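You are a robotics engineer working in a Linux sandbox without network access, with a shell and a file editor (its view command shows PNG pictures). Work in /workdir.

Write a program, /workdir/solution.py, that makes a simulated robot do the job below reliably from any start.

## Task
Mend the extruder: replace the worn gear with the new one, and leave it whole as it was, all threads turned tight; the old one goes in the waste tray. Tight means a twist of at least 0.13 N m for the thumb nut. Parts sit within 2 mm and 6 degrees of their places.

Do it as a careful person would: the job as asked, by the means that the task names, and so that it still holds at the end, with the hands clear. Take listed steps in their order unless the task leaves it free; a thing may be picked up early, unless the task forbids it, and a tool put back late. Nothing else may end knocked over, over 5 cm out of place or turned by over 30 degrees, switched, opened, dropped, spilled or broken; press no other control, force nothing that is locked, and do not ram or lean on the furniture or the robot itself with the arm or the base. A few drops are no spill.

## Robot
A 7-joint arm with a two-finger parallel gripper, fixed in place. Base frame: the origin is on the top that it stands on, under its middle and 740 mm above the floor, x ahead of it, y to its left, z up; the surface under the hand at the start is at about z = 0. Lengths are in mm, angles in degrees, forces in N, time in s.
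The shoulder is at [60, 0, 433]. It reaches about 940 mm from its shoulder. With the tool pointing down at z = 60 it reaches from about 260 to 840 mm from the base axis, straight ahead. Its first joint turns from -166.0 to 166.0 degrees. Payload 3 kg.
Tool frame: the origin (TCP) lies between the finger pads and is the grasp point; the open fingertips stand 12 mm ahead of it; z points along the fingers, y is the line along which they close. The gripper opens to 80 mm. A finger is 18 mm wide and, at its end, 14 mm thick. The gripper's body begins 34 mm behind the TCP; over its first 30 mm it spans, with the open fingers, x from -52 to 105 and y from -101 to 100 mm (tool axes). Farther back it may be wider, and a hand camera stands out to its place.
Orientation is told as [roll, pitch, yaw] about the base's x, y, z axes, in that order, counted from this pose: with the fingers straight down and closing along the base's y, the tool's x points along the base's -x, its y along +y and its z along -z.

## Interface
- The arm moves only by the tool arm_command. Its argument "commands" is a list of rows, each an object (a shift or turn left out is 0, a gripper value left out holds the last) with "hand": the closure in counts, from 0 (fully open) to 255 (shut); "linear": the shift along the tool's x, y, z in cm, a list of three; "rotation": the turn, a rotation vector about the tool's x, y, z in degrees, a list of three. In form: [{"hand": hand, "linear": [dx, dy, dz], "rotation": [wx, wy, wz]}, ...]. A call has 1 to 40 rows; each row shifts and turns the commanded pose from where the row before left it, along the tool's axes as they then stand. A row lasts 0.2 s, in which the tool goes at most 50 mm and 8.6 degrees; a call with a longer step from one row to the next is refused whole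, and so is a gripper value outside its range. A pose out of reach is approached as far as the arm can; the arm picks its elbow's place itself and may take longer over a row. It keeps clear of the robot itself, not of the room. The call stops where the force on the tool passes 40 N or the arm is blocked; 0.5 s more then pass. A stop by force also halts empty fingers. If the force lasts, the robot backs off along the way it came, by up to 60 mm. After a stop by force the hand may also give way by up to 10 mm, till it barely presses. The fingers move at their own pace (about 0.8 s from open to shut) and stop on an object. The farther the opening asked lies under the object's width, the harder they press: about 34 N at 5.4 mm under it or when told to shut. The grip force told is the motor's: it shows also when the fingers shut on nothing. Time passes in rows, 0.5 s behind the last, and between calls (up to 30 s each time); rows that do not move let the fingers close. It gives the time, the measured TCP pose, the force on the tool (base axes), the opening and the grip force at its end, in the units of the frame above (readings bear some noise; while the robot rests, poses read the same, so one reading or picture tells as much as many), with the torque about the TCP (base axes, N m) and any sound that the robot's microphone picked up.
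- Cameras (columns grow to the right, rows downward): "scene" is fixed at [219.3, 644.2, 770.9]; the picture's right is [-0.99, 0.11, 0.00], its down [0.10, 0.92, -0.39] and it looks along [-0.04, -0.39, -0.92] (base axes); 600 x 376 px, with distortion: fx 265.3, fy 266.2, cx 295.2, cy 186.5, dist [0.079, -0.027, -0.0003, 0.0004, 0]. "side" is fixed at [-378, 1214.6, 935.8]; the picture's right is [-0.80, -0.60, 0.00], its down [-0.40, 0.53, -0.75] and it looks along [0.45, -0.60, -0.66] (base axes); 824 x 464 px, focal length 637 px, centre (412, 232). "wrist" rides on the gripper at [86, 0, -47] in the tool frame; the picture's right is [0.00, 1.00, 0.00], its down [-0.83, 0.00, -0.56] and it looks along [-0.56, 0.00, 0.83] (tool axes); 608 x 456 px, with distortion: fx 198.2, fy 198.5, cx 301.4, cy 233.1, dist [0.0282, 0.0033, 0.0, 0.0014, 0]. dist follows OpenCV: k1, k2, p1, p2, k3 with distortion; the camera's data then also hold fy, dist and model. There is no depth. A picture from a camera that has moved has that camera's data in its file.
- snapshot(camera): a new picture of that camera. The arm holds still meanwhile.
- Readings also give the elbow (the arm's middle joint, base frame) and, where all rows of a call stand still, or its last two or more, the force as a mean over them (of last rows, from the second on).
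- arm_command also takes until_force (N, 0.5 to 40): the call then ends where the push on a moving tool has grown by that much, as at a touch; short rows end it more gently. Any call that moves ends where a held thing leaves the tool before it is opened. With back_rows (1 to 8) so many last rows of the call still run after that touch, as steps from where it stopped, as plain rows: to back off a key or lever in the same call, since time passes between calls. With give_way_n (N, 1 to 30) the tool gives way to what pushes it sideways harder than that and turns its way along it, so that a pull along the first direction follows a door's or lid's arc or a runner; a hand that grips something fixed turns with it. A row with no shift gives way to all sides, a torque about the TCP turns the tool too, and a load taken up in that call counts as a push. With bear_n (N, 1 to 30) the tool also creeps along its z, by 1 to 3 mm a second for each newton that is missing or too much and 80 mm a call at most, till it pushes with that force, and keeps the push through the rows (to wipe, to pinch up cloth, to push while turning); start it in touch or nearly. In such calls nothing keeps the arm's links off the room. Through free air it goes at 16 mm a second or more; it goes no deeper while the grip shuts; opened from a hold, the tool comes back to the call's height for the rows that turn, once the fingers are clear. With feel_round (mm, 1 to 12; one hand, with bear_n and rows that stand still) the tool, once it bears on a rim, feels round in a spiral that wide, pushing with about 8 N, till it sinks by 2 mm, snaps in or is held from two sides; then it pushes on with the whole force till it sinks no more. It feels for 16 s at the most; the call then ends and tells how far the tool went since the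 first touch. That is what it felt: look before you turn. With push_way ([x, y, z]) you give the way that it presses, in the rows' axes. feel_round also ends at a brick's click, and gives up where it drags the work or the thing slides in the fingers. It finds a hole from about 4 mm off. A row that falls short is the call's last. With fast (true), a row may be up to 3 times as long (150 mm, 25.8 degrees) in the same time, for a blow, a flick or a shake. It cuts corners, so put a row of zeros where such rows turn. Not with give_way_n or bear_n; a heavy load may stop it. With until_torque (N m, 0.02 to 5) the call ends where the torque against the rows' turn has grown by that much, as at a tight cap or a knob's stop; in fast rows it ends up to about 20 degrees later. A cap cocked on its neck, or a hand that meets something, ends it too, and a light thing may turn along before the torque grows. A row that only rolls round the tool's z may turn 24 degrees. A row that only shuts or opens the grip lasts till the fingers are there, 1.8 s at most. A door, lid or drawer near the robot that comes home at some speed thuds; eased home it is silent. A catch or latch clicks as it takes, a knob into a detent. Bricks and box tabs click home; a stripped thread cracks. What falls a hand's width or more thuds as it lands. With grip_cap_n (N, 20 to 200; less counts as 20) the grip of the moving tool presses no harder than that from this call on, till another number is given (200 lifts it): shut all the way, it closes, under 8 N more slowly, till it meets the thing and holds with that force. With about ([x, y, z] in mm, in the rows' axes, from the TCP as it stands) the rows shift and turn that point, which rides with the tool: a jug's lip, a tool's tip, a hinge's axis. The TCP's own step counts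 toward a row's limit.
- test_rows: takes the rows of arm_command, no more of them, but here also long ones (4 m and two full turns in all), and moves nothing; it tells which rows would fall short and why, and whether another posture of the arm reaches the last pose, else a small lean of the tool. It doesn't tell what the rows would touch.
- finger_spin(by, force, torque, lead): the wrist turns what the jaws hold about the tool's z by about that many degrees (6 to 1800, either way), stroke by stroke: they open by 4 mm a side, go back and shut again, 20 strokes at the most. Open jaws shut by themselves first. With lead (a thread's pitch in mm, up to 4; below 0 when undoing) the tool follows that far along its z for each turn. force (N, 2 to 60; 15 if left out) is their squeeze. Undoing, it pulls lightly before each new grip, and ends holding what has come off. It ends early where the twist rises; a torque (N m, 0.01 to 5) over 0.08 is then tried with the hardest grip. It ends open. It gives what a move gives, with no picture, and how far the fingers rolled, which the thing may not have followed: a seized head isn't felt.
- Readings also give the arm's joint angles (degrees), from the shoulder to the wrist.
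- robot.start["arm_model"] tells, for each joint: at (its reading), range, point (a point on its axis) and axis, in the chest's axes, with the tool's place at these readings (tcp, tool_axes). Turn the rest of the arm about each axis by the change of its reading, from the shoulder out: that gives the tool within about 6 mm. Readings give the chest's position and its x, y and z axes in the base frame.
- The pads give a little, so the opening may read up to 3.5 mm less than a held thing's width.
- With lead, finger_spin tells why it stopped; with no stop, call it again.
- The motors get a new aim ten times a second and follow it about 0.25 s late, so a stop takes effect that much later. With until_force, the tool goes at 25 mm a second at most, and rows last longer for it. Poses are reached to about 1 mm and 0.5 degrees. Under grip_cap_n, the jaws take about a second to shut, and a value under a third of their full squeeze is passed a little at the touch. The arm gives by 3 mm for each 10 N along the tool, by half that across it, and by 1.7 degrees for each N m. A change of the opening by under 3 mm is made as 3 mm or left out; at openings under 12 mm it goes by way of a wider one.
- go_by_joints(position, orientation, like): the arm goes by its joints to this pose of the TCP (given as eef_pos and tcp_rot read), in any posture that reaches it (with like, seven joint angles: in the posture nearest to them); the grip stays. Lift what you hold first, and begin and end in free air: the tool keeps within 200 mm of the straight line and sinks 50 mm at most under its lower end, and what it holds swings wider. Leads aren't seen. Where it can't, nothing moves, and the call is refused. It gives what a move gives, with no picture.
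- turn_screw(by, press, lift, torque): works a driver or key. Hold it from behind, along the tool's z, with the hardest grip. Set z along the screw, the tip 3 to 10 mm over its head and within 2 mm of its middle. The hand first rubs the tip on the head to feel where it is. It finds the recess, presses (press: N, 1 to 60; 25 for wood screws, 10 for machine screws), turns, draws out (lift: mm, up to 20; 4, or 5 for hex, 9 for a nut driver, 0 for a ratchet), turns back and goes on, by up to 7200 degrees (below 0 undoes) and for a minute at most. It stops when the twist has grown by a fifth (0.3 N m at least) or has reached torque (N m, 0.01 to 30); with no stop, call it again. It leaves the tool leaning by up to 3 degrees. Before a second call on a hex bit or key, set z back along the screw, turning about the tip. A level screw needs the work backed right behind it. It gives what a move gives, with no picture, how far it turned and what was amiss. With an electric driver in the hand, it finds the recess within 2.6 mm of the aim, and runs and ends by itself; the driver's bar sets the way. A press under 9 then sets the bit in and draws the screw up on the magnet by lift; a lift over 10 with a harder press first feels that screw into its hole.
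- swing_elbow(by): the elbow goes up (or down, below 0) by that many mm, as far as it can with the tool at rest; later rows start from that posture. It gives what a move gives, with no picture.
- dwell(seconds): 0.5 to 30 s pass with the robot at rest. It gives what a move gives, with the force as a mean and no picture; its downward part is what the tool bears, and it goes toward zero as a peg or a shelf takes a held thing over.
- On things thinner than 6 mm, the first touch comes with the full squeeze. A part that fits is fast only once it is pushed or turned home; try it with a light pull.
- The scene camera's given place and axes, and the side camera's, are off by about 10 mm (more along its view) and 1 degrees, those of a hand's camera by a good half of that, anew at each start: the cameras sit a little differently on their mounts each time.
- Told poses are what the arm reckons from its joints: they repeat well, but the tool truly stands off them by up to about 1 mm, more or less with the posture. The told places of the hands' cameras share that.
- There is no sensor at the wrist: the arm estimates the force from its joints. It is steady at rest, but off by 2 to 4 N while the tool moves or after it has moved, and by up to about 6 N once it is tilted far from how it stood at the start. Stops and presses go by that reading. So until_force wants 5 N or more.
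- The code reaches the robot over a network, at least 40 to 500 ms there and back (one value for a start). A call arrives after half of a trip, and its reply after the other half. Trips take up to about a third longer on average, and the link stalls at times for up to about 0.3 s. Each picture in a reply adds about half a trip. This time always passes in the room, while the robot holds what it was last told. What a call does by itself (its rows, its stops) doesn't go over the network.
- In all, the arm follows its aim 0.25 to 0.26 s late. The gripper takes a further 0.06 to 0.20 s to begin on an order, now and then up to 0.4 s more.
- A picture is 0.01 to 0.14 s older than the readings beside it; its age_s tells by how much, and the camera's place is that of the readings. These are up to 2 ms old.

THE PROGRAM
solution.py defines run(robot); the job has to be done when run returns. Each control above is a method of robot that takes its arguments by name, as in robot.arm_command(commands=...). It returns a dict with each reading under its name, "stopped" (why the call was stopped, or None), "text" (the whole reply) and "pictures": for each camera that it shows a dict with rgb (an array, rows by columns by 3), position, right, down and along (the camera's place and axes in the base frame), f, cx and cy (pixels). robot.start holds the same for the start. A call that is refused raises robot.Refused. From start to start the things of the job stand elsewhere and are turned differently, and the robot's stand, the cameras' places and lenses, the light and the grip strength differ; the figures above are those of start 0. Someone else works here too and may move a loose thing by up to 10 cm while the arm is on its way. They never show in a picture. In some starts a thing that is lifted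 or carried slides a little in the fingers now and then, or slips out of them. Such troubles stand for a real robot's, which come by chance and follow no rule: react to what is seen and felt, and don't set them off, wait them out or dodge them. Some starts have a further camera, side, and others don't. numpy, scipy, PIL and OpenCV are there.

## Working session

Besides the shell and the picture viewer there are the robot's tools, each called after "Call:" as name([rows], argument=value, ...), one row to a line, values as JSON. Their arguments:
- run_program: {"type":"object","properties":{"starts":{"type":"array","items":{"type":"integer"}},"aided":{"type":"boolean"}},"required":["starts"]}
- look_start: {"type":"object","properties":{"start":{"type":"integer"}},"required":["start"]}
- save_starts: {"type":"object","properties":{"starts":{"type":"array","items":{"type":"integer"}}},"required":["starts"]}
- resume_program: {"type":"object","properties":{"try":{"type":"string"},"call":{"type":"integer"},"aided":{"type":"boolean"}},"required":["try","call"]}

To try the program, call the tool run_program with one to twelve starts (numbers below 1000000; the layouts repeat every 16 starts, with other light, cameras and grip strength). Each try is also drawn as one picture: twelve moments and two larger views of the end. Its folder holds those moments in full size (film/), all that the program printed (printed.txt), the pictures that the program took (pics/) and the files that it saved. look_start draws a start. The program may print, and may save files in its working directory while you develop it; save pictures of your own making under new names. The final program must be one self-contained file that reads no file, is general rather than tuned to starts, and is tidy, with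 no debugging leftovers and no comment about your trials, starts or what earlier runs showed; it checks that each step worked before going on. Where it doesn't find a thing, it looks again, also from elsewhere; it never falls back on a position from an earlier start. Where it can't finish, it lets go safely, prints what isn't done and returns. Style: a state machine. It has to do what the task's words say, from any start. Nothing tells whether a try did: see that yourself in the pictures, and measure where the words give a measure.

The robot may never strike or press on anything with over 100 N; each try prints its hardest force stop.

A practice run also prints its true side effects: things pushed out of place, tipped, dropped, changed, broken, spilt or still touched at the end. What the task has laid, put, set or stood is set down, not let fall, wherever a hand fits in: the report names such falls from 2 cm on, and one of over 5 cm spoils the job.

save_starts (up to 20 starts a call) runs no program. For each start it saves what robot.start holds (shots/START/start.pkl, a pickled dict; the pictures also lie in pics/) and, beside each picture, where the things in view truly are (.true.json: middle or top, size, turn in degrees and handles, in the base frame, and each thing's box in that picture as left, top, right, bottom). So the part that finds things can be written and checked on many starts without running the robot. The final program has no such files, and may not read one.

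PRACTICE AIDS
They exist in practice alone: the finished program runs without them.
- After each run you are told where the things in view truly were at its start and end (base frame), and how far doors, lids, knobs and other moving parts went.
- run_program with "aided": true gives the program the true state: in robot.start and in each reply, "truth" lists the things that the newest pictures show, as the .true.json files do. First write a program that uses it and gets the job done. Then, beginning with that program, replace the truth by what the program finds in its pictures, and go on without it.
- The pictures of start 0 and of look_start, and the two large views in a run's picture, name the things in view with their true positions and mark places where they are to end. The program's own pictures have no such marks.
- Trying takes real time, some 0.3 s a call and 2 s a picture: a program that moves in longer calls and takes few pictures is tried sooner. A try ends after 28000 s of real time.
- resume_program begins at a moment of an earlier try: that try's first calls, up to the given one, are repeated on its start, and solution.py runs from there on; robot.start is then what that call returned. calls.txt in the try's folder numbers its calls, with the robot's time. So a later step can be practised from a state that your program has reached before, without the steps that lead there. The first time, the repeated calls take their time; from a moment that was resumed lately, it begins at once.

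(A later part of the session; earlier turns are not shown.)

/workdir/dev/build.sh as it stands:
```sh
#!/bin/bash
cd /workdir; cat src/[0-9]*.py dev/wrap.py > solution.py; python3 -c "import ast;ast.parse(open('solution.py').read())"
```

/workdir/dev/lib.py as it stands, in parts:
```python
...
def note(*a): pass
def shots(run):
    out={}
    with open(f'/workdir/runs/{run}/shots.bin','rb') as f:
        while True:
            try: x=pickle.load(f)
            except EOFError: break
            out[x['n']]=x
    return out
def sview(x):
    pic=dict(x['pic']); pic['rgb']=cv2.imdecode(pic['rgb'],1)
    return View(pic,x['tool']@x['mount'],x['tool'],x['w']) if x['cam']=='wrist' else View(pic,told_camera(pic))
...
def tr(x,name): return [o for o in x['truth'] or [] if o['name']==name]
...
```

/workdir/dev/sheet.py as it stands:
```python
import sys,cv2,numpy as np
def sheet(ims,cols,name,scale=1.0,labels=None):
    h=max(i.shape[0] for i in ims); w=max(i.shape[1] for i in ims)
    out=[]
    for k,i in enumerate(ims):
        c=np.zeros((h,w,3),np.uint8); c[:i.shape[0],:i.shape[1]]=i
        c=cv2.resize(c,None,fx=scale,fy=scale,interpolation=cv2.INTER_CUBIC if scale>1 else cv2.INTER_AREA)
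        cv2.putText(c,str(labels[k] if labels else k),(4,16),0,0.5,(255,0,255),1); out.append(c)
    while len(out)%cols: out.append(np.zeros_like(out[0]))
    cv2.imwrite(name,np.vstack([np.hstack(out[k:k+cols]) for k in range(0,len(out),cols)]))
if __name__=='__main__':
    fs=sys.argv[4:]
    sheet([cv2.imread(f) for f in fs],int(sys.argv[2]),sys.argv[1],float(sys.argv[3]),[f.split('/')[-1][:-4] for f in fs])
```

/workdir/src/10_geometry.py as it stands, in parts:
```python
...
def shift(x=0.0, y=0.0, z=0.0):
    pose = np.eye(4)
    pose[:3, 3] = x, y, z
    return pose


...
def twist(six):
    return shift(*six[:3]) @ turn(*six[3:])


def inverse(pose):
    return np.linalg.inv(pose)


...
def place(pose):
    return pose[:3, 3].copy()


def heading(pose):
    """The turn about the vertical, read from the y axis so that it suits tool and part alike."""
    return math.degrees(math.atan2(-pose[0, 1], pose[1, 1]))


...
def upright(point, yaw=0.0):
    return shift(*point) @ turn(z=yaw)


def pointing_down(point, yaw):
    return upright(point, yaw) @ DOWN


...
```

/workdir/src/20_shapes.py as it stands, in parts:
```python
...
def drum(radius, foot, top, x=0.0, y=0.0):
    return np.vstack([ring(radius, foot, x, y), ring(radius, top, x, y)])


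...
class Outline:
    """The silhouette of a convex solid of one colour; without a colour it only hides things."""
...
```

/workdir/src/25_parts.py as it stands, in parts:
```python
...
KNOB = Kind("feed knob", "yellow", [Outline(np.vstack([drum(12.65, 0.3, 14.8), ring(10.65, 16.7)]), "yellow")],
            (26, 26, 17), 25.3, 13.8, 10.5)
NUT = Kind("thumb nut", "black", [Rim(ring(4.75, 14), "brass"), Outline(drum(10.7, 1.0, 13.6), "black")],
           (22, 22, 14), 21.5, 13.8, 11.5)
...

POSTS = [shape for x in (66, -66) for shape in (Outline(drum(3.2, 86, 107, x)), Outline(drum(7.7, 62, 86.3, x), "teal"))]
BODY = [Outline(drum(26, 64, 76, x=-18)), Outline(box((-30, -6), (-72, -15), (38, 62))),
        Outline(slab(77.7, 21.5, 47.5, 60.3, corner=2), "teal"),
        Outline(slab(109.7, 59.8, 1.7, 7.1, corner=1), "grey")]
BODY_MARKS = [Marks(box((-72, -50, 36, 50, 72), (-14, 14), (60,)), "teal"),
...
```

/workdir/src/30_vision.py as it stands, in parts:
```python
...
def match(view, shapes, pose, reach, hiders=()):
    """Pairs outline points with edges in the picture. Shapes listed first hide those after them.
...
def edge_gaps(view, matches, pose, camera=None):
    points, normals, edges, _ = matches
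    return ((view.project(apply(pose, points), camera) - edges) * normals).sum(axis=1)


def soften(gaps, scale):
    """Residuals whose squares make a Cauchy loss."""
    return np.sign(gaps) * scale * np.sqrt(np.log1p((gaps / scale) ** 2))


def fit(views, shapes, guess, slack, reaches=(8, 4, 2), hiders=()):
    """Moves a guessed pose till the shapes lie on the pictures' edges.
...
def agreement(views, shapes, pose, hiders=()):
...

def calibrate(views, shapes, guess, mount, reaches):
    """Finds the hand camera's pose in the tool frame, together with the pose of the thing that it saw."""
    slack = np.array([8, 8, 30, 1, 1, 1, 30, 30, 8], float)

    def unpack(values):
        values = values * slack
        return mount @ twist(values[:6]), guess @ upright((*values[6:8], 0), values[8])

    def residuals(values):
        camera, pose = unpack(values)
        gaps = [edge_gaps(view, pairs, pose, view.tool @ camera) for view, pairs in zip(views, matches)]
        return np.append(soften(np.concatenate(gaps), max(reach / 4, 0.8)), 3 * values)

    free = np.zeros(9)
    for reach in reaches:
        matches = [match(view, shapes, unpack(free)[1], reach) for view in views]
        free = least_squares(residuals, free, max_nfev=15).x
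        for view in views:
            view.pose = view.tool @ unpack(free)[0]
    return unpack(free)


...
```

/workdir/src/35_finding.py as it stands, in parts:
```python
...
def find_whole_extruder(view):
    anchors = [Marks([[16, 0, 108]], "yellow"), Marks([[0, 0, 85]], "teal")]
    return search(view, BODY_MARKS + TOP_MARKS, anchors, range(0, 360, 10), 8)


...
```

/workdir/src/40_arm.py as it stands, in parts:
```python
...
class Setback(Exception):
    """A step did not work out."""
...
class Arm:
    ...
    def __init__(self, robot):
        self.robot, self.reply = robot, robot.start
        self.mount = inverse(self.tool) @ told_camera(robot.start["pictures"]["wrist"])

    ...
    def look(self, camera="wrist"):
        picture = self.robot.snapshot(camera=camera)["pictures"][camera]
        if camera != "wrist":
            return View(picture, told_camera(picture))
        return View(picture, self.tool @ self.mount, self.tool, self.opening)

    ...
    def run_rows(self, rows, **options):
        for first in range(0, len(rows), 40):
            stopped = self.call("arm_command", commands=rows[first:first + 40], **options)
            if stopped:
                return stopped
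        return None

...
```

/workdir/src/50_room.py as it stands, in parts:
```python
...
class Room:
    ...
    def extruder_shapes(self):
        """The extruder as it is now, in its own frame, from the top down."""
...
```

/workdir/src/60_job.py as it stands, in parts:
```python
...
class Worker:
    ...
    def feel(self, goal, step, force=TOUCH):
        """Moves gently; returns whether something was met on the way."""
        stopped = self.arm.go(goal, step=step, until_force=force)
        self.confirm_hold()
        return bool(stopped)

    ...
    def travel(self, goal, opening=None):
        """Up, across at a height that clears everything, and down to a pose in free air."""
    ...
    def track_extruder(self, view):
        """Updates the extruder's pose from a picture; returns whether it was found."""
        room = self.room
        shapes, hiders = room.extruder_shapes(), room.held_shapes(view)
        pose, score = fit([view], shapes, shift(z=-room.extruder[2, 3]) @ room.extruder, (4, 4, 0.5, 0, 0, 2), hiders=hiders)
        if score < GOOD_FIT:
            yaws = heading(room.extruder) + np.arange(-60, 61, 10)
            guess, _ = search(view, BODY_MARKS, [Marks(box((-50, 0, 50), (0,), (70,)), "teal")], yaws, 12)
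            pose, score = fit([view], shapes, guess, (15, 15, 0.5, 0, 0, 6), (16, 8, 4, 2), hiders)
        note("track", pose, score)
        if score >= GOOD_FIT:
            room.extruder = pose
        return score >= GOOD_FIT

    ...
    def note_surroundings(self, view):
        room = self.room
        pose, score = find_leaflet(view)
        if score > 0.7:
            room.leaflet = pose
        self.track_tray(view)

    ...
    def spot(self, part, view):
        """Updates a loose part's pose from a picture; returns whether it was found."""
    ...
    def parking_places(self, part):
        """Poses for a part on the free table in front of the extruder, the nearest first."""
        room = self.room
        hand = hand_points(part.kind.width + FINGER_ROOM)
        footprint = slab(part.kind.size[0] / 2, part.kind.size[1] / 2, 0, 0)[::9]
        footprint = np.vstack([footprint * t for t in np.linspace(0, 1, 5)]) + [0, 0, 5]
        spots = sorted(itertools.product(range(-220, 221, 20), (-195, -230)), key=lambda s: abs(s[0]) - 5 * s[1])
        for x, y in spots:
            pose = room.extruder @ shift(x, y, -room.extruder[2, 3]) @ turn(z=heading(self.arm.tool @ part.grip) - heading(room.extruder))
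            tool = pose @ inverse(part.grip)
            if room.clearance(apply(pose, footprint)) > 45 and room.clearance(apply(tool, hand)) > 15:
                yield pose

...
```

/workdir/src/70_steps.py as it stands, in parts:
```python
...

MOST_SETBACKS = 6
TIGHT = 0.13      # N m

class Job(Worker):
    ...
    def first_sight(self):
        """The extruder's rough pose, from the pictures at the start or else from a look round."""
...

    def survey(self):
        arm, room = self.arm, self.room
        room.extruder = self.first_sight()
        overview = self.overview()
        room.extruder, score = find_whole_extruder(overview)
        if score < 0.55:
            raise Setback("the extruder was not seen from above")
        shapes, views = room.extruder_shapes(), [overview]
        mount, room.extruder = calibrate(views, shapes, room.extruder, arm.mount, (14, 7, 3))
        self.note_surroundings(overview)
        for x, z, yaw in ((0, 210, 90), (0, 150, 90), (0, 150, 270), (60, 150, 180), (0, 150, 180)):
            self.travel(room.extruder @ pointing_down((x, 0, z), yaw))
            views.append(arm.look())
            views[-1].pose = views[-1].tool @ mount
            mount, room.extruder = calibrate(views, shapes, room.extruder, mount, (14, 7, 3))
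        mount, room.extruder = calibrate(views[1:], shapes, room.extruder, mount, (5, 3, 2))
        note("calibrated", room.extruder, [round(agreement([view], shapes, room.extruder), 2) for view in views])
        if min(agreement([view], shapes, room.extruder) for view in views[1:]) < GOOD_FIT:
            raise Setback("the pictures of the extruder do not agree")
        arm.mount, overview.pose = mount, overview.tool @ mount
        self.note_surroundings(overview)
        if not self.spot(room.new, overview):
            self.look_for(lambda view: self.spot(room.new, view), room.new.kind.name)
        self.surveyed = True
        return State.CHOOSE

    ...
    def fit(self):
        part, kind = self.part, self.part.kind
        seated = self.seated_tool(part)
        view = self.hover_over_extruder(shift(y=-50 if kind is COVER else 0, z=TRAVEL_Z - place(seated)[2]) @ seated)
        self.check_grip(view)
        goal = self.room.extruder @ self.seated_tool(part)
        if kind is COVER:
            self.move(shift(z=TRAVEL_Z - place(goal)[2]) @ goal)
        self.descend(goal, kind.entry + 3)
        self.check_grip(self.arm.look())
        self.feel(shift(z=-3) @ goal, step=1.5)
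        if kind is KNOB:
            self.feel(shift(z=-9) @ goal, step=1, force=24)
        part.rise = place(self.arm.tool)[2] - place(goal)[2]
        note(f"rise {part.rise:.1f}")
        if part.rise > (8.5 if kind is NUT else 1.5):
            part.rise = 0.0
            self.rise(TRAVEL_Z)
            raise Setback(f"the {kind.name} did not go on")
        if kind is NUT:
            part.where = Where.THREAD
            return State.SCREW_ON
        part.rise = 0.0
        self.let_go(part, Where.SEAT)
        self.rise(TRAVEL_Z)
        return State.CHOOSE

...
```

View /workdir/v/a.png

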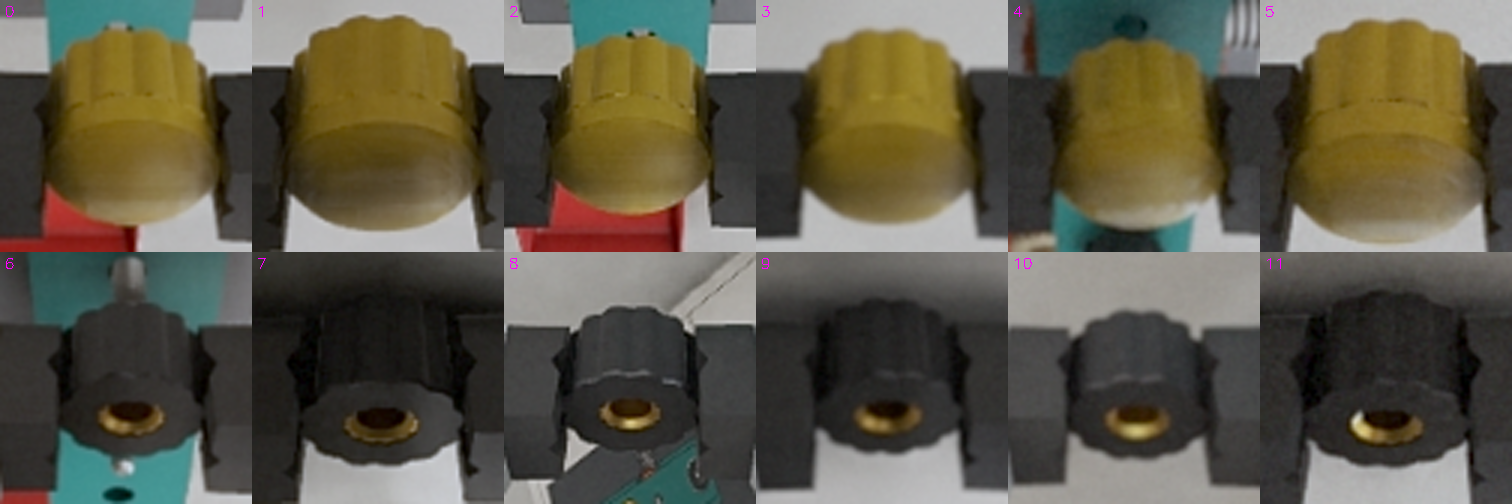

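```bash
cd /workdir && python3 - <<'E'
def sub(p,a,b):
    s=open(p).read(); assert a in s,(p,a); open(p,'w').write(s.replace(a,b))
sub('src/25_parts.py','''POSTS = [shape for x in (66, -66) for shape in (Outline(drum(3.2, 86, 107, x)), Outline(drum(7.7, 62, 86.3, x), "teal"))]
BODY = [Outline(drum(26, 64, 76, x=-18)), Outline(box((-30, -6), (-72, -15), (38, 62))),
''','''POSTS = ([Outline(drum(radius, foot, 106.4, x), "not teal") for x, radius, foot in ((66, 3, 86.5), (-66, 3, 86.5), (16, 2.5, 77))]
         + [Outline(drum(7.7, 62, 86.3, x), "teal") for x in (66, -66)])
BODY = [Outline(drum(12.5, 62, 77, x=16)), Outline(drum(26, 64, 76, x=-18)), Outline(box((-30, -6), (-72, -15), (38, 62))),
''')
sub('src/25_parts.py','corner=1), "grey")]','corner=1), "shade")]')
sub('src/30_vision.py','''def calibrate(views, shapes, guess, mount, reaches):
    """Finds the hand camera's pose in the tool frame, together with the pose of the thing that it saw."""
    slack = np.array([8, 8, 30, 1, 1, 1, 30, 30, 8], float)

    def unpack(values):
        values = values * slack
        return mount @ twist(values[:6]), guess @ upright((*values[6:8], 0), values[8])

    def residuals(values):
        camera, pose = unpack(values)
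        gaps = [edge_gaps(view, pairs, pose, view.tool @ camera) for view, pairs in zip(views, matches)]
        return np.append(soften(np.concatenate(gaps), max(reach / 4, 0.8)), 3 * values)

    free = np.zeros(9)
    for reach in reaches:
        matches = [match(view, shapes, unpack(free)[1], reach) for view in views]
        free = least_squares(residuals, free, max_nfev=15).x
        for view in views:
            view.pose = view.tool @ unpack(free)[0]
    return unpack(free)
''','''def calibrate(views, shapes, sightings, mount):
    """Finds the hand camera's pose in the tool frame, together with the pose of a thing on the table.

    sightings: where each picture on its own shows that thing. The views are put right as well.
    """
    slack = np.array([8, 8, 30, 1, 1, 1, 30, 30, 8], float)
    guess = upright((*place(sightings[0])[:2], 0), heading(sightings[0]))

    def unpack(values):
        values = values * slack
        return mount @ twist(values[:6]), guess @ upright((*values[6:8], 0), values[8])

    def residuals(values):
        camera, pose = unpack(values)
        gaps = [edge_gaps(view, pairs, pose, view.tool @ camera) for view, pairs in zip(views, matches)]
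        return np.append(soften(np.concatenate(gaps), tolerance), 3 * values)

    free = np.zeros(9)
    for reach, tolerance in ((3, 30), (6, 2), (3, 0.8), (2, 0.8)):
        matches = [match(view, shapes, pose, reach) for view, pose in zip(views, sightings)]
        free = least_squares(residuals, free, max_nfev=15).x
        camera, pose = unpack(free)
        sightings = [pose] * len(views)
        for view in views:
            view.pose = view.tool @ camera
    return unpack(free)
''')
sub('src/70_steps.py',open('src/70_steps.py').read().split('    def survey(self):\n')[1].split('        if not self.spot(room.new, overview)')[0],'''        arm, room = self.arm, self.room
        shapes = room.extruder_shapes()

        def sighting(view):
            guess, score = find_whole_extruder(view)
            if score < 0.5:
                raise Setback("the extruder was not seen from above")
            return fit([view], shapes, guess, (15, 15, 15, 2, 2, 6), (16, 8, 4, 2))[0]

        room.extruder = self.first_sight()
        overview = self.overview()
        room.extruder = level(sighting(overview))
        self.note_surroundings(overview)
        views = []
        for x, z, yaw in ((0, 210, 90), (0, 160, 90), (0, 160, 270), (60, 160, 180), (0, 160, 180)):
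            self.travel(room.extruder @ pointing_down((x, 0, z), yaw))
            views.append(arm.look())
        mount, room.extruder = calibrate(views, shapes, [sighting(view) for view in views], arm.mount)
        note("calibrated", room.extruder, [round(agreement([view], shapes, room.extruder), 2) for view in views])
        if min(agreement([view], shapes, room.extruder) for view in views) < GOOD_FIT:
            raise Setback("the pictures of the extruder do not agree")
        arm.mount, overview.pose = mount, overview.tool @ mount
        self.note_surroundings(overview)
''')
sub('src/10_geometry.py','''def pointing_down(''','''def level(pose):
    """The same place and heading, standing straight on the table."""
    return upright((*place(pose)[:2], 0), heading(pose))


def pointing_down(''')
sub('src/60_job.py','shift(z=-room.extruder[2, 3]) @ room.extruder, (4','level(room.extruder), (4')
sub('src/60_job.py','''range(-220, 221, 20), (-195, -230))''','''range(-260, 261, 20), (-195, -230, -270))''')
sub('src/70_steps.py','MOST_SETBACKS = 6','MOST_SETBACKS = 14')
sub('src/70_steps.py','''        self.feel(shift(z=-3) @ goal, step=1.5)
        if kind is KNOB:
''','''        self.feel(shift(z=-3) @ goal, step=1.5)
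        if place(self.arm.tool)[2] - place(goal)[2] > (8.5 if kind in (NUT, KNOB) else 1.5):
            note("blocked %.1f" % (place(self.arm.tool)[2] - place(goal)[2]))
            self.arm.run_rows([{"linear": [0, 0, 0]}] * 3, bear_n=10, feel_round=4)
        if kind is KNOB:
''')
E
cd dev && cat > t15.py <<'E'
from lib import *
for run in ['012_start0']+['013_start%d'%k for k in (1,2,3,4,5,6)]:
    S=shots(run); ks=list(S); m0=S[ks[0]]['mount']
    for k in ks[:6]: S[k]['mount']=m0
    vs=[sview(S[k]) for k in ks[1:6]]; shapes=Room().extruder_shapes()
    t=time.time(); G=[find_whole_extruder(v) for v in vs]
    F=[fit([v],shapes,g[0],(15,15,15,2,2,6),(16,8,4,2)) for v,g in zip(vs,G)]
    m,E=calibrate(vs,shapes,[f[0] for f in F],m0)
    o=tr(S[ks[3]],'gear cover')[0]
    print(run,np.round([g[1] for g in G],2),np.round([f[1] for f in F],2),np.round([agreement([v],shapes,E) for v in vs],2),place(E)[:2]-o['centre'][:2],place(inverse(m0)@m),place(inverse(S[ks[-1]]['mount'])@m),round(time.time()-t,1))
E
python3 t15.py
```

```text
012_start0 [0.87 0.82 0.78 0.87 0.94] [0.84 0.8  0.82 0.87 0.89] [0.84 0.8  0.75 0.89 0.9 ] [-0.55  0.22] [-4.26  0.99  0.69] [ 0.04 -0.06  0.01] 1.2
013_start1 [0.83 0.81 0.84 0.82 0.92] [0.85 0.94 0.89 0.88 0.97] [0.84 0.94 0.88 0.88 0.96] [0.52 0.49] [ 0.39  1.22 10.67] [ 0.01 -0.01  0.01] 1.1
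013_start2 [0.86 0.82 0.68 0.89 0.95] [0.85 0.81 0.85 0.9  0.86] [0.86 0.81 0.84 0.89 0.86] [ 0.28 -0.16] [ 3.9   1.14 -5.28] [-0.03 -0.04  0.01] 1.1
013_start3 [0.67 0.63 0.55 0.65 0.66] [0.85 0.23 0.86 0.35 0.86] [0.86 0.82 0.84 0.88 0.87] [ 0.04 -0.31] [ -1.12  -6.33 -26.71] [ -1.12  -6.33 -26.71] 1.2
013_start4 [0.86 0.82 0.79 0.87 0.94] [0.78 0.7  0.83 0.87 0.84] [0.78 0.73 0.79 0.87 0.84] [-0.08  0.37] [-1.57 -1.44  1.43] [-0.09 -0.04  0.05] 1.1
013_start5 [0.86 0.81 0.69 0.86 0.93] [0.76 0.72 0.74 0.88 0.85] [0.77 0.73 0.71 0.88 0.85] [ 0.41 -0.64] [-3.79  3.26 -2.64] [-0.03 -0.14  0.06] 1.0
013_start6 [0.84 0.76 0.78 0.79 0.87] [0.76 0.81 0.84 0.89 0.91] [0.76 0.81 0.83 0.88 0.9 ] [-0.    0.06] [ 2.83 -1.45 10.8 ] [-0.   -0.01 -0.01] 1.1
```

```bash
cd /workdir && python3 - <<'E'
def sub(p,a,b):
    s=open(p).read(); assert a in s,(p,a); open(p,'w').write(s.replace(a,b))
s=open('src/70_steps.py').read()
a=s.index('    def survey(self):'); b=s.index('        if not self.spot(room.new, overview)')
s=s[:a]+'''    def survey(self):
        """Looks at the extruder from several sides, which also shows how the hand camera really sits."""
        arm, room = self.arm, self.room
        room.extruder = self.first_sight()
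        shapes, views = room.extruder_shapes(), []
        for x, y, z, yaw in SURVEY_PLACES:
            self.travel(room.extruder @ pointing_down((x, y, z), yaw))
            views.append(arm.look())
            guess, _ = find_whole_extruder(views[-1])
            sighting, score = fit(views[-1:], shapes, guess, (15, 15, 15, 2, 2, 6), (16, 8, 4, 2))
            if score < GOOD_FIT:
                raise Setback("the extruder was not seen from above")
            sightings = [room.extruder] * (len(views) - 1) + [sighting]
            arm.mount, room.extruder = calibrate(views, shapes, sightings, arm.told_mount)
            self.note_surroundings(views[0])
        note("calibrated", room.extruder, [round(agreement([view], shapes, room.extruder), 2) for view in views])
        if min(agreement([view], shapes, room.extruder) for view in views) < GOOD_FIT:
            raise Setback("the pictures of the extruder do not agree")
        overview = views[0]
'''+s[b:]
s=s.replace('TIGHT = 0.13','SURVEY_PLACES = [(0, -40, OVERVIEW_Z, 90), (0, 0, 210, 90), (0, 0, 160, 90), (0, 0, 160, 270), (60, 0, 160, 180), (0, 0, 160, 180)]\nTIGHT = 0.13')
open('src/70_steps.py','w').write(s)
sub('src/40_arm.py','self.mount = inverse','self.mount = self.told_mount = inverse')
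E
cd dev && cat > t15.py <<'E'
from lib import *
for run in ['012_start0']+['013_start%d'%k for k in (1,2,3,4,5,6)]:
    S=shots(run); ks=list(S); m0=m=S[ks[0]]['mount']; shapes=Room().extruder_shapes(); vs=[]; E=None; sc=[]; ms=[]
    for k in ks[:6]:
        S[k]['mount']=m; vs.append(sview(S[k])); g,s0=find_whole_extruder(vs[-1]); p,s=fit(vs[-1:],shapes,g,(15,15,15,2,2,6),(16,8,4,2)); sc.append(s)
        m,E=calibrate(vs,shapes,[E]*(len(vs)-1)+[p],m0); ms.append(place(inverse(m0)@m)[2])
    o=tr(S[ks[3]],'gear cover')[0]
    print(run,np.round(sc,2),np.round([agreement([v],shapes,E) for v in vs],2),place(E)[:2]-o['centre'][:2],np.round(ms,1))
E
python3 t15.py; cd ..; bash dev/build.sh
```

```text
012_start0 [0.84 0.84 0.8  0.82 0.87 0.89] [0.84 0.84 0.8  0.75 0.89 0.9 ] [-0.55  0.21] [ 0.2 -0.1 -0.2  0.6  0.7  0.7]
013_start1 [0.85 0.85 0.94 0.89 0.88 0.97] [0.85 0.84 0.94 0.87 0.88 0.96] [0.52 0.5 ] [ 8.8  9.4  9.4 10.7 10.7 10.7]
013_start2 [0.86 0.85 0.81 0.85 0.9  0.86] [0.86 0.86 0.81 0.84 0.89 0.87] [ 0.28 -0.17] [-5.7 -6.1 -5.5 -5.2 -5.2 -5.3]
013_start3 [0.86 0.86 0.81 0.89 0.89 0.86] [0.85 0.86 0.82 0.84 0.88 0.86] [ 0.04 -0.31] [-21.1 -22.  -21.9 -26.9 -26.8 -26.7]
013_start4 [0.83 0.78 0.7  0.83 0.87 0.84] [0.85 0.78 0.73 0.79 0.87 0.84] [-0.06  0.36] [2.4 1.8 1.9 1.3 1.4 1.5]
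013_start5 [0.85 0.76 0.72 0.74 0.88 0.85] [0.85 0.77 0.73 0.71 0.88 0.84] [ 0.4  -0.65] [-5.1 -5.3 -5.2 -2.8 -2.8 -2.6]
013_start6 [0.83 0.76 0.81 0.84 0.89 0.91] [0.83 0.76 0.81 0.83 0.88 0.9 ] [-0.    0.07] [11.5 11.5 11.4 10.7 10.8 10.8]
```

Call:
run_program(starts=[7,9,10,14,2,3,6,8,11,12,13,15], aided=true)

```text
start 7: the program ran to its end; ended at 1108 s after 252 calls; force stops 0; side effects: none; picture: runs/015_start7/film.png
truly, at the start (base frame, mm): new gear middle [243.0, 357.0, 11.0], turned -107.0 degrees; gear cover middle [234.0, 525.0, 91.0], turned -90.0 degrees; thumb nut middle [234.0, 591.0, 102.0], turned -90.0 degrees; thumb nut middle [234.0, 459.0, 102.0], turned -90.0 degrees; feed knob middle [234.0, 509.0, 105.0], turned -90.0 degrees; worn gear middle [234.0, 543.0, 75.0], turned -82.0 degrees; scrap top [264.0, 775.0, 4.0], turned -90.0 degrees; geared extruder middle [229.0, 525.0, 53.0], turned -90.0 degrees
truly, at the end (base frame, mm): new gear middle [233.0, 542.0, 75.0], turned -112.0 degrees; gear cover middle [233.0, 524.0, 91.0], turned -89.0 degrees; thumb nut middle [232.0, 590.0, 102.0], turned 46.0 degrees; thumb nut middle [233.0, 458.0, 102.0], turned 45.0 degrees; feed knob middle [233.0, 508.0, 105.0], turned -90.0 degrees; worn gear middle [255.0, 751.0, 15.0], turned -81.0 degrees; scrap top [264.0, 773.0, 4.0], turned -90.0 degrees; geared extruder middle [228.0, 524.0, 53.0], turned -90.0 degrees; leaflet middle [439.0, 432.0, 133.0], turned -93.0 degrees; waste tray middle [264.0, 773.0, 13.0], turned -90.0 degrees
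The extruder is mended.

start 9: the program ran to its end; ended at 572 s after 126 calls; force stops 0; side effects: none; picture: runs/015_start9/film.png
truly, at the start (base frame, mm): new gear middle [184.0, 316.0, 11.0], turned -89.0 degrees; gear cover middle [234.0, 475.0, 91.0], turned -90.0 degrees; thumb nut middle [234.0, 541.0, 102.0], turned -90.0 degrees; thumb nut middle [234.0, 409.0, 102.0], turned -90.0 degrees; feed knob middle [234.0, 459.0, 105.0], turned -90.0 degrees; worn gear middle [234.0, 493.0, 75.0], turned -82.0 degrees; scrap top [264.0, 725.0, 4.0], turned -90.0 degrees
truly, at the end (base frame, mm): new gear middle [184.0, 316.0, 11.0], turned -89.0 degrees; gear cover middle [38.0, 695.0, 5.0], turned -90.0 degrees; thumb nut middle [37.0, 395.0, 7.0], turned 88.0 degrees; thumb nut middle [38.0, 555.0, 7.0], turned 86.0 degrees; feed knob middle [39.0, 474.0, 9.0], turned -90.0 degrees; worn gear middle [264.0, 726.0, 15.0], turned -82.0 degrees; scrap top [264.0, 725.0, 4.0], turned -90.0 degrees; waste tray middle [264.0, 725.0, 13.0], turned -90.0 degrees; geared extruder middle [228.0, 475.0, 53.0], turned -90.0 degrees; leaflet middle [467.0, 365.0, 133.0], turned -91.0 degrees
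PICK_UP: there is no room for the hand at the new gear
PICK_UP: there is no room for the hand at the new gear
PICK_UP: there is no room for the hand at the new gear
PICK_UP: there is no room for the hand at the new gear
PICK_UP: there is no room for the hand at the new gear
PICK_UP: there is no room for the hand at the new gear
PICK_UP: there is no room for the hand at the new gear
PICK_UP: there is no room for the hand at the new gear
PICK_UP: there is no room for the hand at the new gear
PICK_UP: there is no room for the hand at the new gear
PICK_UP: there is no room for the hand at the new gear
PICK_UP: there is no room for the hand at the new gear
PICK_UP: there is no room for the hand at the new gear
PICK_UP: there is no room for the hand at the new gear
PICK_UP: there is no room for the hand at the new gear
Not done

start 10: the program ran to its end; ended at 1201 s after 281 calls; force stops 0; side effects: none; picture: runs/015_start10/film.png
truly, at the start (base frame, mm): new gear middle [143.0, 321.0, 11.0], turned 127.0 degrees; gear cover middle [184.0, 525.0, 91.0], turned -90.0 degrees; thumb nut middle [184.0, 591.0, 102.0], turned -90.0 degrees; thumb nut middle [184.0, 459.0, 102.0], turned -90.0 degrees; feed knob middle [184.0, 509.0, 105.0], turned -90.0 degrees; worn gear middle [184.0, 543.0, 75.0], turned -82.0 degrees; scrap top [214.0, 775.0, 4.0], turned -90.0 degrees; leaflet middle [412.0, 480.0, 133.0], turned -101.0 degrees; geared extruder middle [179.0, 525.0, 53.0], turned -90.0 degrees
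truly, at the end (base frame, mm): new gear middle [182.0, 539.0, 75.0], turned -38.0 degrees; gear cover middle [182.0, 521.0, 91.0], turned -90.0 degrees; thumb nut middle [182.0, 587.0, 102.0], turned 35.0 degrees; thumb nut middle [182.0, 455.0, 102.0], turned 52.0 degrees; feed knob middle [182.0, 505.0, 105.0], turned -90.0 degrees; worn gear middle [211.0, 758.0, 15.0], turned -81.0 degrees; scrap top [214.0, 775.0, 4.0], turned -90.0 degrees; geared extruder middle [177.0, 521.0, 53.0], turned -90.0 degrees; leaflet middle [412.0, 480.0, 133.0], turned -101.0 degrees; waste tray middle [214.0, 775.0, 13.0], turned -90.0 degrees
FIT: the gear cover did not go on
FIT: the gear cover did not go on
FIT: the gear cover did not go on
The extruder is mended.

start 14: the program ran to its end; ended at 640 s after 162 calls; force stops 0; side effects: none; picture: runs/015_start14/film.png
truly, at the start (base frame, mm): new gear middle [45.0, 305.0, 11.0], turned 1.0 degrees; gear cover middle [134.0, 475.0, 91.0], turned -90.0 degrees; thumb nut middle [134.0, 541.0, 102.0], turned -90.0 degrees; thumb nut middle [134.0, 409.0, 102.0], turned -90.0 degrees; feed knob middle [134.0, 459.0, 105.0], turned -90.0 degrees; worn gear middle [134.0, 493.0, 75.0], turned -83.0 degrees; scrap top [164.0, 725.0, 4.0], turned -90.0 degrees; geared extruder middle [129.0, 475.0, 53.0], turned -90.0 degrees; waste tray middle [164.0, 725.0, 13.0], turned -90.0 degrees; leaflet middle [356.0, 352.0, 133.0], turned -84.0 degrees
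truly, at the end (base frame, mm): new gear middle [133.0, 493.0, 75.0], turned 159.0 degrees; gear cover middle [-60.0, 696.0, 5.0], turned -90.0 degrees; thumb nut middle [-62.0, 395.0, 7.0], turned 62.0 degrees; thumb nut middle [-61.0, 555.0, 7.0], turned 74.0 degrees; feed knob middle [-61.0, 476.0, 9.0], turned -90.0 degrees; worn gear middle [164.0, 725.0, 15.0], turned -83.0 degrees; scrap top [164.0, 725.0, 4.0], turned -90.0 degrees; geared extruder middle [129.0, 475.0, 53.0], turned -90.0 degrees; waste tray middle [164.0, 725.0, 13.0], turned -90.0 degrees; leaflet middle [356.0, 352.0, 133.0], turned -84.0 degrees
FIT: the new gear did not go on
FIT: the arm was stopped: stopped in row 6: the held thing left the tool; the commanded pose is now the measured one
FIT: the gear cover slipped out of the fingers
PICK_UP: there is no room for the hand at the gear cover
PICK_UP: there is no room for the hand at the gear cover
PICK_UP: there is no room for the hand at the gear cover
PICK_UP: there is no room for the hand at the gear cover
PICK_UP: there is no room for the hand at the gear cover
PICK_UP: there is no room for the hand at the gear cover
PICK_UP: there is no room for the hand at the gear cover
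PICK_UP: there is no room for the hand at the gear cover
PICK_UP: there is no room for the hand at the gear cover
PICK_UP: there is no room for the hand at the gear cover
PICK_UP: there is no room for the hand at the gear cover
PICK_UP: there is no room for the hand at the gear cover
Not done

start 2: the program ran to its end; ended at 1136 s after 252 calls; force stops 0; side effects: none; picture: runs/015_start2/film.png
truly, at the start (base frame, mm): new gear middle [-1.0, 390.0, 11.0], turned 79.0 degrees; gear cover middle [184.0, 525.0, 91.0], turned -90.0 degrees; thumb nut middle [184.0, 591.0, 102.0], turned -90.0 degrees; thumb nut middle [184.0, 459.0, 102.0], turned -90.0 degrees; feed knob middle [184.0, 509.0, 105.0], turned -90.0 degrees; worn gear middle [184.0, 543.0, 75.0], turned -83.0 degrees; scrap top [214.0, 775.0, 4.0], turned -90.0 degrees; geared extruder middle [179.0, 525.0, 53.0], turned -90.0 degrees; leaflet middle [385.0, 415.0, 133.0], turned -87.0 degrees
truly, at the end (base frame, mm): new gear middle [183.0, 543.0, 75.0], turned 82.0 degrees; gear cover middle [184.0, 525.0, 91.0], turned -90.0 degrees; thumb nut middle [183.0, 591.0, 102.0], turned 35.0 degrees; thumb nut middle [184.0, 459.0, 102.0], turned 42.0 degrees; feed knob middle [183.0, 509.0, 105.0], turned -90.0 degrees; worn gear middle [208.0, 750.0, 15.0], turned -81.0 degrees; scrap top [214.0, 774.0, 4.0], turned -90.0 degrees; geared extruder middle [178.0, 525.0, 53.0], turned -90.0 degrees; leaflet middle [385.0, 415.0, 133.0], turned -87.0 degrees; waste tray middle [214.0, 774.0, 13.0], turned -90.0 degrees
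The extruder is mended.

start 3: the program ran to its end; ended at 1282 s after 335 calls; force stops 0; side effects: none; picture: runs/015_start3/film.png
truly, at the start (base frame, mm): new gear middle [138.0, 349.0, 11.0], turned -145.0 degrees; gear cover middle [134.0, 525.0, 91.0], turned -90.0 degrees; thumb nut middle [134.0, 591.0, 102.0], turned -90.0 degrees; thumb nut middle [134.0, 459.0, 102.0], turned -90.0 degrees; feed knob middle [134.0, 509.0, 105.0], turned -90.0 degrees; worn gear middle [134.0, 543.0, 75.0], turned -83.0 degrees; scrap top [164.0, 775.0, 4.0], turned -90.0 degrees; geared extruder middle [129.0, 525.0, 53.0], turned -90.0 degrees
truly, at the end (base frame, mm): new gear middle [133.0, 540.0, 75.0], turned -141.0 degrees; gear cover middle [134.0, 521.0, 91.0], turned -89.0 degrees; thumb nut middle [132.0, 588.0, 102.0], turned 44.0 degrees; thumb nut middle [135.0, 456.0, 102.0], turned 46.0 degrees; feed knob middle [134.0, 506.0, 105.0], turned -88.0 degrees; worn gear middle [162.0, 757.0, 15.0], turned -82.0 degrees; scrap top [164.0, 775.0, 4.0], turned -90.0 degrees; geared extruder middle [129.0, 522.0, 53.0], turned -89.0 degrees; leaflet middle [380.0, 569.0, 133.0], turned -92.0 degrees; waste tray middle [164.0, 775.0, 13.0], turned -90.0 degrees
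FIT: the gear cover did not go on
FIT: the gear cover did not go on
FIT: the gear cover did not go on
FIT: the gear cover did not go on
FIT: the gear cover did not go on
FIT: the gear cover did not go on
FIT: the gear cover did not go on
FIT: the gear cover did not go on
The extruder is mended.

start 6: the program ran to its end; ended at 1117 s after 247 calls; force stops 0; side effects: none; picture: runs/015_start6/film.png
truly, at the start (base frame, mm): new gear middle [241.0, 253.0, 11.0], turned -33.0 degrees; gear cover middle [284.0, 475.0, 91.0], turned -90.0 degrees; thumb nut middle [284.0, 541.0, 102.0], turned -90.0 degrees; thumb nut middle [284.0, 409.0, 102.0], turned -90.0 degrees; feed knob middle [284.0, 459.0, 105.0], turned -90.0 degrees; worn gear middle [284.0, 493.0, 75.0], turned -82.0 degrees; scrap top [314.0, 725.0, 4.0], turned -90.0 degrees; geared extruder middle [279.0, 475.0, 53.0], turned -90.0 degrees; waste tray middle [314.0, 725.0, 13.0], turned -90.0 degrees; leaflet middle [523.0, 380.0, 133.0], turned -104.0 degrees
truly, at the end (base frame, mm): new gear middle [282.0, 493.0, 75.0], turned -112.0 degrees; gear cover middle [282.0, 475.0, 91.0], turned -90.0 degrees; thumb nut middle [282.0, 541.0, 102.0], turned 43.0 degrees; thumb nut middle [283.0, 409.0, 102.0], turned 45.0 degrees; feed knob middle [282.0, 459.0, 105.0], turned -89.0 degrees; worn gear middle [315.0, 725.0, 15.0], turned -82.0 degrees; scrap top [314.0, 725.0, 4.0], turned -90.0 degrees; geared extruder middle [277.0, 475.0, 53.0], turned -90.0 degrees; leaflet middle [523.0, 380.0, 133.0], turned -104.0 degrees; waste tray middle [314.0, 725.0, 13.0], turned -90.0 degrees
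The extruder is mended.

start 8: the program ran to its end; ended at 1038 s after 250 calls; force stops 0; side effects: none; picture: runs/015_start8/film.png
truly, at the start (base frame, mm): new gear middle [353.0, 292.0, 11.0], turned 62.0 degrees; gear cover middle [284.0, 475.0, 91.0], turned -90.0 degrees; thumb nut middle [284.0, 541.0, 102.0], turned -90.0 degrees; thumb nut middle [284.0, 409.0, 102.0], turned -90.0 degrees; feed knob middle [284.0, 459.0, 105.0], turned -90.0 degrees; worn gear middle [284.0, 493.0, 75.0], turned -82.0 degrees; scrap top [314.0, 725.0, 4.0], turned -90.0 degrees; geared extruder middle [279.0, 475.0, 53.0], turned -90.0 degrees; leaflet middle [547.0, 478.0, 133.0], turned -82.0 degrees
truly, at the end (base frame, mm): new gear middle [281.0, 493.0, 75.0], turned 68.0 degrees; gear cover middle [281.0, 475.0, 91.0], turned -89.0 degrees; thumb nut middle [281.0, 541.0, 102.0], turned 44.0 degrees; thumb nut middle [282.0, 409.0, 102.0], turned 50.0 degrees; feed knob middle [153.0, 470.0, 9.0], turned -45.0 degrees; worn gear middle [314.0, 725.0, 15.0], turned -82.0 degrees; scrap top [314.0, 725.0, 4.0], turned -90.0 degrees; geared extruder middle [276.0, 475.0, 53.0], turned -89.0 degrees; waste tray middle [314.0, 725.0, 13.0], turned -90.0 degrees; leaflet middle [547.0, 478.0, 133.0], turned -82.0 degrees
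FIT: the feed knob slipped out of the fingers
PICK_UP: there is no room for the hand at the feed knob
PICK_UP: there is no room for the hand at the feed knob
PICK_UP: there is no room for the hand at the feed knob
PICK_UP: there is no room for the hand at the feed knob
PICK_UP: there is no room for the hand at the feed knob
PICK_UP: there is no room for the hand at the feed knob
PICK_UP: there is no room for the hand at the feed knob
PICK_UP: there is no room for the hand at the feed knob
PICK_UP: there is no room for the hand at the feed knob
PICK_UP: there is no room for the hand at the feed knob
PICK_UP: there is no room for the hand at the feed knob
PICK_UP: there is no room for the hand at the feed knob
PICK_UP: there is no room for the hand at the feed knob
PICK_UP: there is no room for the hand at the feed knob
Not done

start 11: the program ran to its end; ended at 1087 s after 252 calls; force stops 0; side effects: none; picture: runs/015_start11/film.png
truly, at the start (base frame, mm): new gear middle [142.0, 385.0, 11.0], turned -154.0 degrees; gear cover middle [284.0, 475.0, 91.0], turned -90.0 degrees; thumb nut middle [284.0, 541.0, 102.0], turned -90.0 degrees; thumb nut middle [284.0, 409.0, 102.0], turned -90.0 degrees; feed knob middle [284.0, 459.0, 105.0], turned -90.0 degrees; worn gear middle [284.0, 493.0, 75.0], turned -82.0 degrees; scrap top [314.0, 725.0, 4.0], turned -90.0 degrees; geared extruder middle [279.0, 475.0, 53.0], turned -90.0 degrees
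truly, at the end (base frame, mm): new gear middle [283.0, 493.0, 75.0], turned -129.0 degrees; gear cover middle [283.0, 475.0, 91.0], turned -90.0 degrees; thumb nut middle [283.0, 541.0, 102.0], turned 49.0 degrees; thumb nut middle [282.0, 409.0, 102.0], turned 53.0 degrees; feed knob middle [283.0, 459.0, 105.0], turned -90.0 degrees; worn gear middle [315.0, 726.0, 15.0], turned -82.0 degrees; scrap top [314.0, 725.0, 4.0], turned -90.0 degrees; geared extruder middle [278.0, 475.0, 53.0], turned -90.0 degrees; leaflet middle [526.0, 551.0, 133.0], turned -95.0 degrees; waste tray middle [314.0, 725.0, 13.0], turned -90.0 degrees
The extruder is mended.

start 12: the program ran to its end; ended at 1192 s after 259 calls; force stops 0; side effects: none; picture: runs/015_start12/film.png
truly, at the start (base frame, mm): new gear middle [418.0, 108.0, 11.0], turned 21.0 degrees; gear cover middle [607.0, 206.0, 91.0], turned -135.0 degrees; thumb nut middle [654.0, 252.0, 102.0], turned -135.0 degrees; thumb nut middle [561.0, 159.0, 102.0], turned -135.0 degrees; feed knob middle [596.0, 194.0, 105.0], turned -135.0 degrees; worn gear middle [620.0, 219.0, 75.0], turned -128.0 degrees; scrap top [805.0, 361.0, 4.0], turned -135.0 degrees; leaflet middle [730.0, 2.0, 133.0], turned -147.0 degrees; geared extruder middle [604.0, 209.0, 53.0], turned -135.0 degrees
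truly, at the end (base frame, mm): new gear middle [618.0, 219.0, 75.0], turned 23.0 degrees; gear cover middle [606.0, 206.0, 91.0], turned -134.0 degrees; thumb nut middle [652.0, 253.0, 102.0], turned 1.0 degrees; thumb nut middle [560.0, 159.0, 102.0], turned -9.0 degrees; feed knob middle [595.0, 195.0, 105.0], turned -135.0 degrees; worn gear middle [780.0, 350.0, 15.0], turned 24.0 degrees; scrap top [805.0, 360.0, 4.0], turned -135.0 degrees; geared extruder middle [602.0, 210.0, 53.0], turned -135.0 degrees; leaflet middle [730.0, 2.0, 133.0], turned -147.0 degrees; waste tray middle [805.0, 360.0, 13.0], turned -135.0 degrees
The extruder is mended.

start 13: the program ran to its end; ended at 1081 s after 255 calls; force stops 0; side effects: none; picture: runs/015_start13/film.png
truly, at the start (base frame, mm): new gear middle [15.0, 309.0, 11.0], turned -81.0 degrees; gear cover middle [184.0, 525.0, 91.0], turned -90.0 degrees; thumb nut middle [184.0, 591.0, 102.0], turned -90.0 degrees; thumb nut middle [184.0, 459.0, 102.0], turned -90.0 degrees; feed knob middle [184.0, 509.0, 105.0], turned -90.0 degrees; worn gear middle [184.0, 543.0, 75.0], turned -82.0 degrees; scrap top [214.0, 775.0, 4.0], turned -90.0 degrees; geared extruder middle [179.0, 525.0, 53.0], turned -90.0 degrees
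truly, at the end (base frame, mm): new gear middle [183.0, 543.0, 75.0], turned 98.0 degrees; gear cover middle [183.0, 524.0, 91.0], turned -90.0 degrees; thumb nut middle [183.0, 591.0, 102.0], turned 48.0 degrees; thumb nut middle [183.0, 459.0, 102.0], turned 50.0 degrees; feed knob middle [183.0, 509.0, 105.0], turned -89.0 degrees; worn gear middle [207.0, 753.0, 15.0], turned -79.0 degrees; scrap top [214.0, 774.0, 4.0], turned -90.0 degrees; geared extruder middle [178.0, 525.0, 53.0], turned -90.0 degrees; leaflet middle [419.0, 467.0, 133.0], turned -85.0 degrees; waste tray middle [214.0, 774.0, 13.0], turned -90.0 degrees
The extruder is mended.

start 15: the program ran to its end; ended at 1064 s after 247 calls; force stops 0; side effects: none; picture: runs/015_start15/film.png
truly, at the start (base frame, mm): new gear middle [237.0, 298.0, 11.0], turned -71.0 degrees; gear cover middle [234.0, 475.0, 91.0], turned -90.0 degrees; thumb nut middle [234.0, 541.0, 102.0], turned -90.0 degrees; thumb nut middle [234.0, 409.0, 102.0], turned -90.0 degrees; feed knob middle [234.0, 459.0, 105.0], turned -90.0 degrees; worn gear middle [234.0, 493.0, 75.0], turned -82.0 degrees; scrap top [264.0, 725.0, 4.0], turned -90.0 degrees; leaflet middle [451.0, 340.0, 133.0], turned -96.0 degrees
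truly, at the end (base frame, mm): new gear middle [234.0, 493.0, 75.0], turned -38.0 degrees; gear cover middle [233.0, 475.0, 91.0], turned -90.0 degrees; thumb nut middle [233.0, 541.0, 102.0], turned 49.0 degrees; thumb nut middle [233.0, 409.0, 102.0], turned 50.0 degrees; feed knob middle [233.0, 459.0, 105.0], turned -90.0 degrees; worn gear middle [264.0, 726.0, 15.0], turned -82.0 degrees; scrap top [264.0, 725.0, 4.0], turned -90.0 degrees; geared extruder middle [228.0, 475.0, 53.0], turned -90.0 degrees; leaflet middle [451.0, 340.0, 133.0], turned -96.0 degrees; waste tray middle [264.0, 725.0, 13.0], turned -90.0 degrees
The extruder is mended.
```

```bash
cd /workdir && for s in 10 3; do echo "--- $s"; grep -n "held gear cover\|grip gear cover\|blocked\|^rise\|bear\|sank\|felt" runs/015_start$s/log.txt | sed -n '3,40p' | cut -c1-210 | grep -v "held" | head -14; done; grep -h "^blocked" runs/015_*/log.txt | sort | uniq -c | tr '\n' ' '
```

```text
--- 10
198:blocked 8.8
200:rise -0.5
212:    grip gear cover [-0.23  0.   13.7 ] lean [-0.1  0.4] yaw -180.0 1
228:blocked 3.5
230:rise 2.8
247:blocked 2.8
249:rise 1.9
266:blocked 2.2
268:rise 1.8
285:rise 1.5
312:rise 5.6
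374:rise 5.8
437:rise -0.3
--- 3
198:rise -0.5
220:    grip gear cover [ 0.57  0.   13.7 ] lean [0.2 0.2] yaw 180.0 1
236:blocked 4.1
238:rise 4.0
254:blocked 4.0
256:rise 3.5
273:blocked 3.2
275:rise 2.9
291:blocked 2.8
293:rise 2.4
310:blocked 2.6
312:rise 2.6
328:blocked 2.2
330:rise 2.1
      1 blocked 1.9       1 blocked 14.1       1 blocked 2.0       1 blocked 2.1       2 blocked 2.2       1 blocked 2.6       2 blocked 2.8       2 blocked 25.3       1 blocked 25.5       1 blocked 25.8       1 blocked 3.2       1 blocked 3.5       1 blocked 4.0       1 blocked 4.1       1 blocked 8.0       1 blocked 8.6       2 blocked 8.8       1 blocked 8.9       2 blocked 9.5 
```

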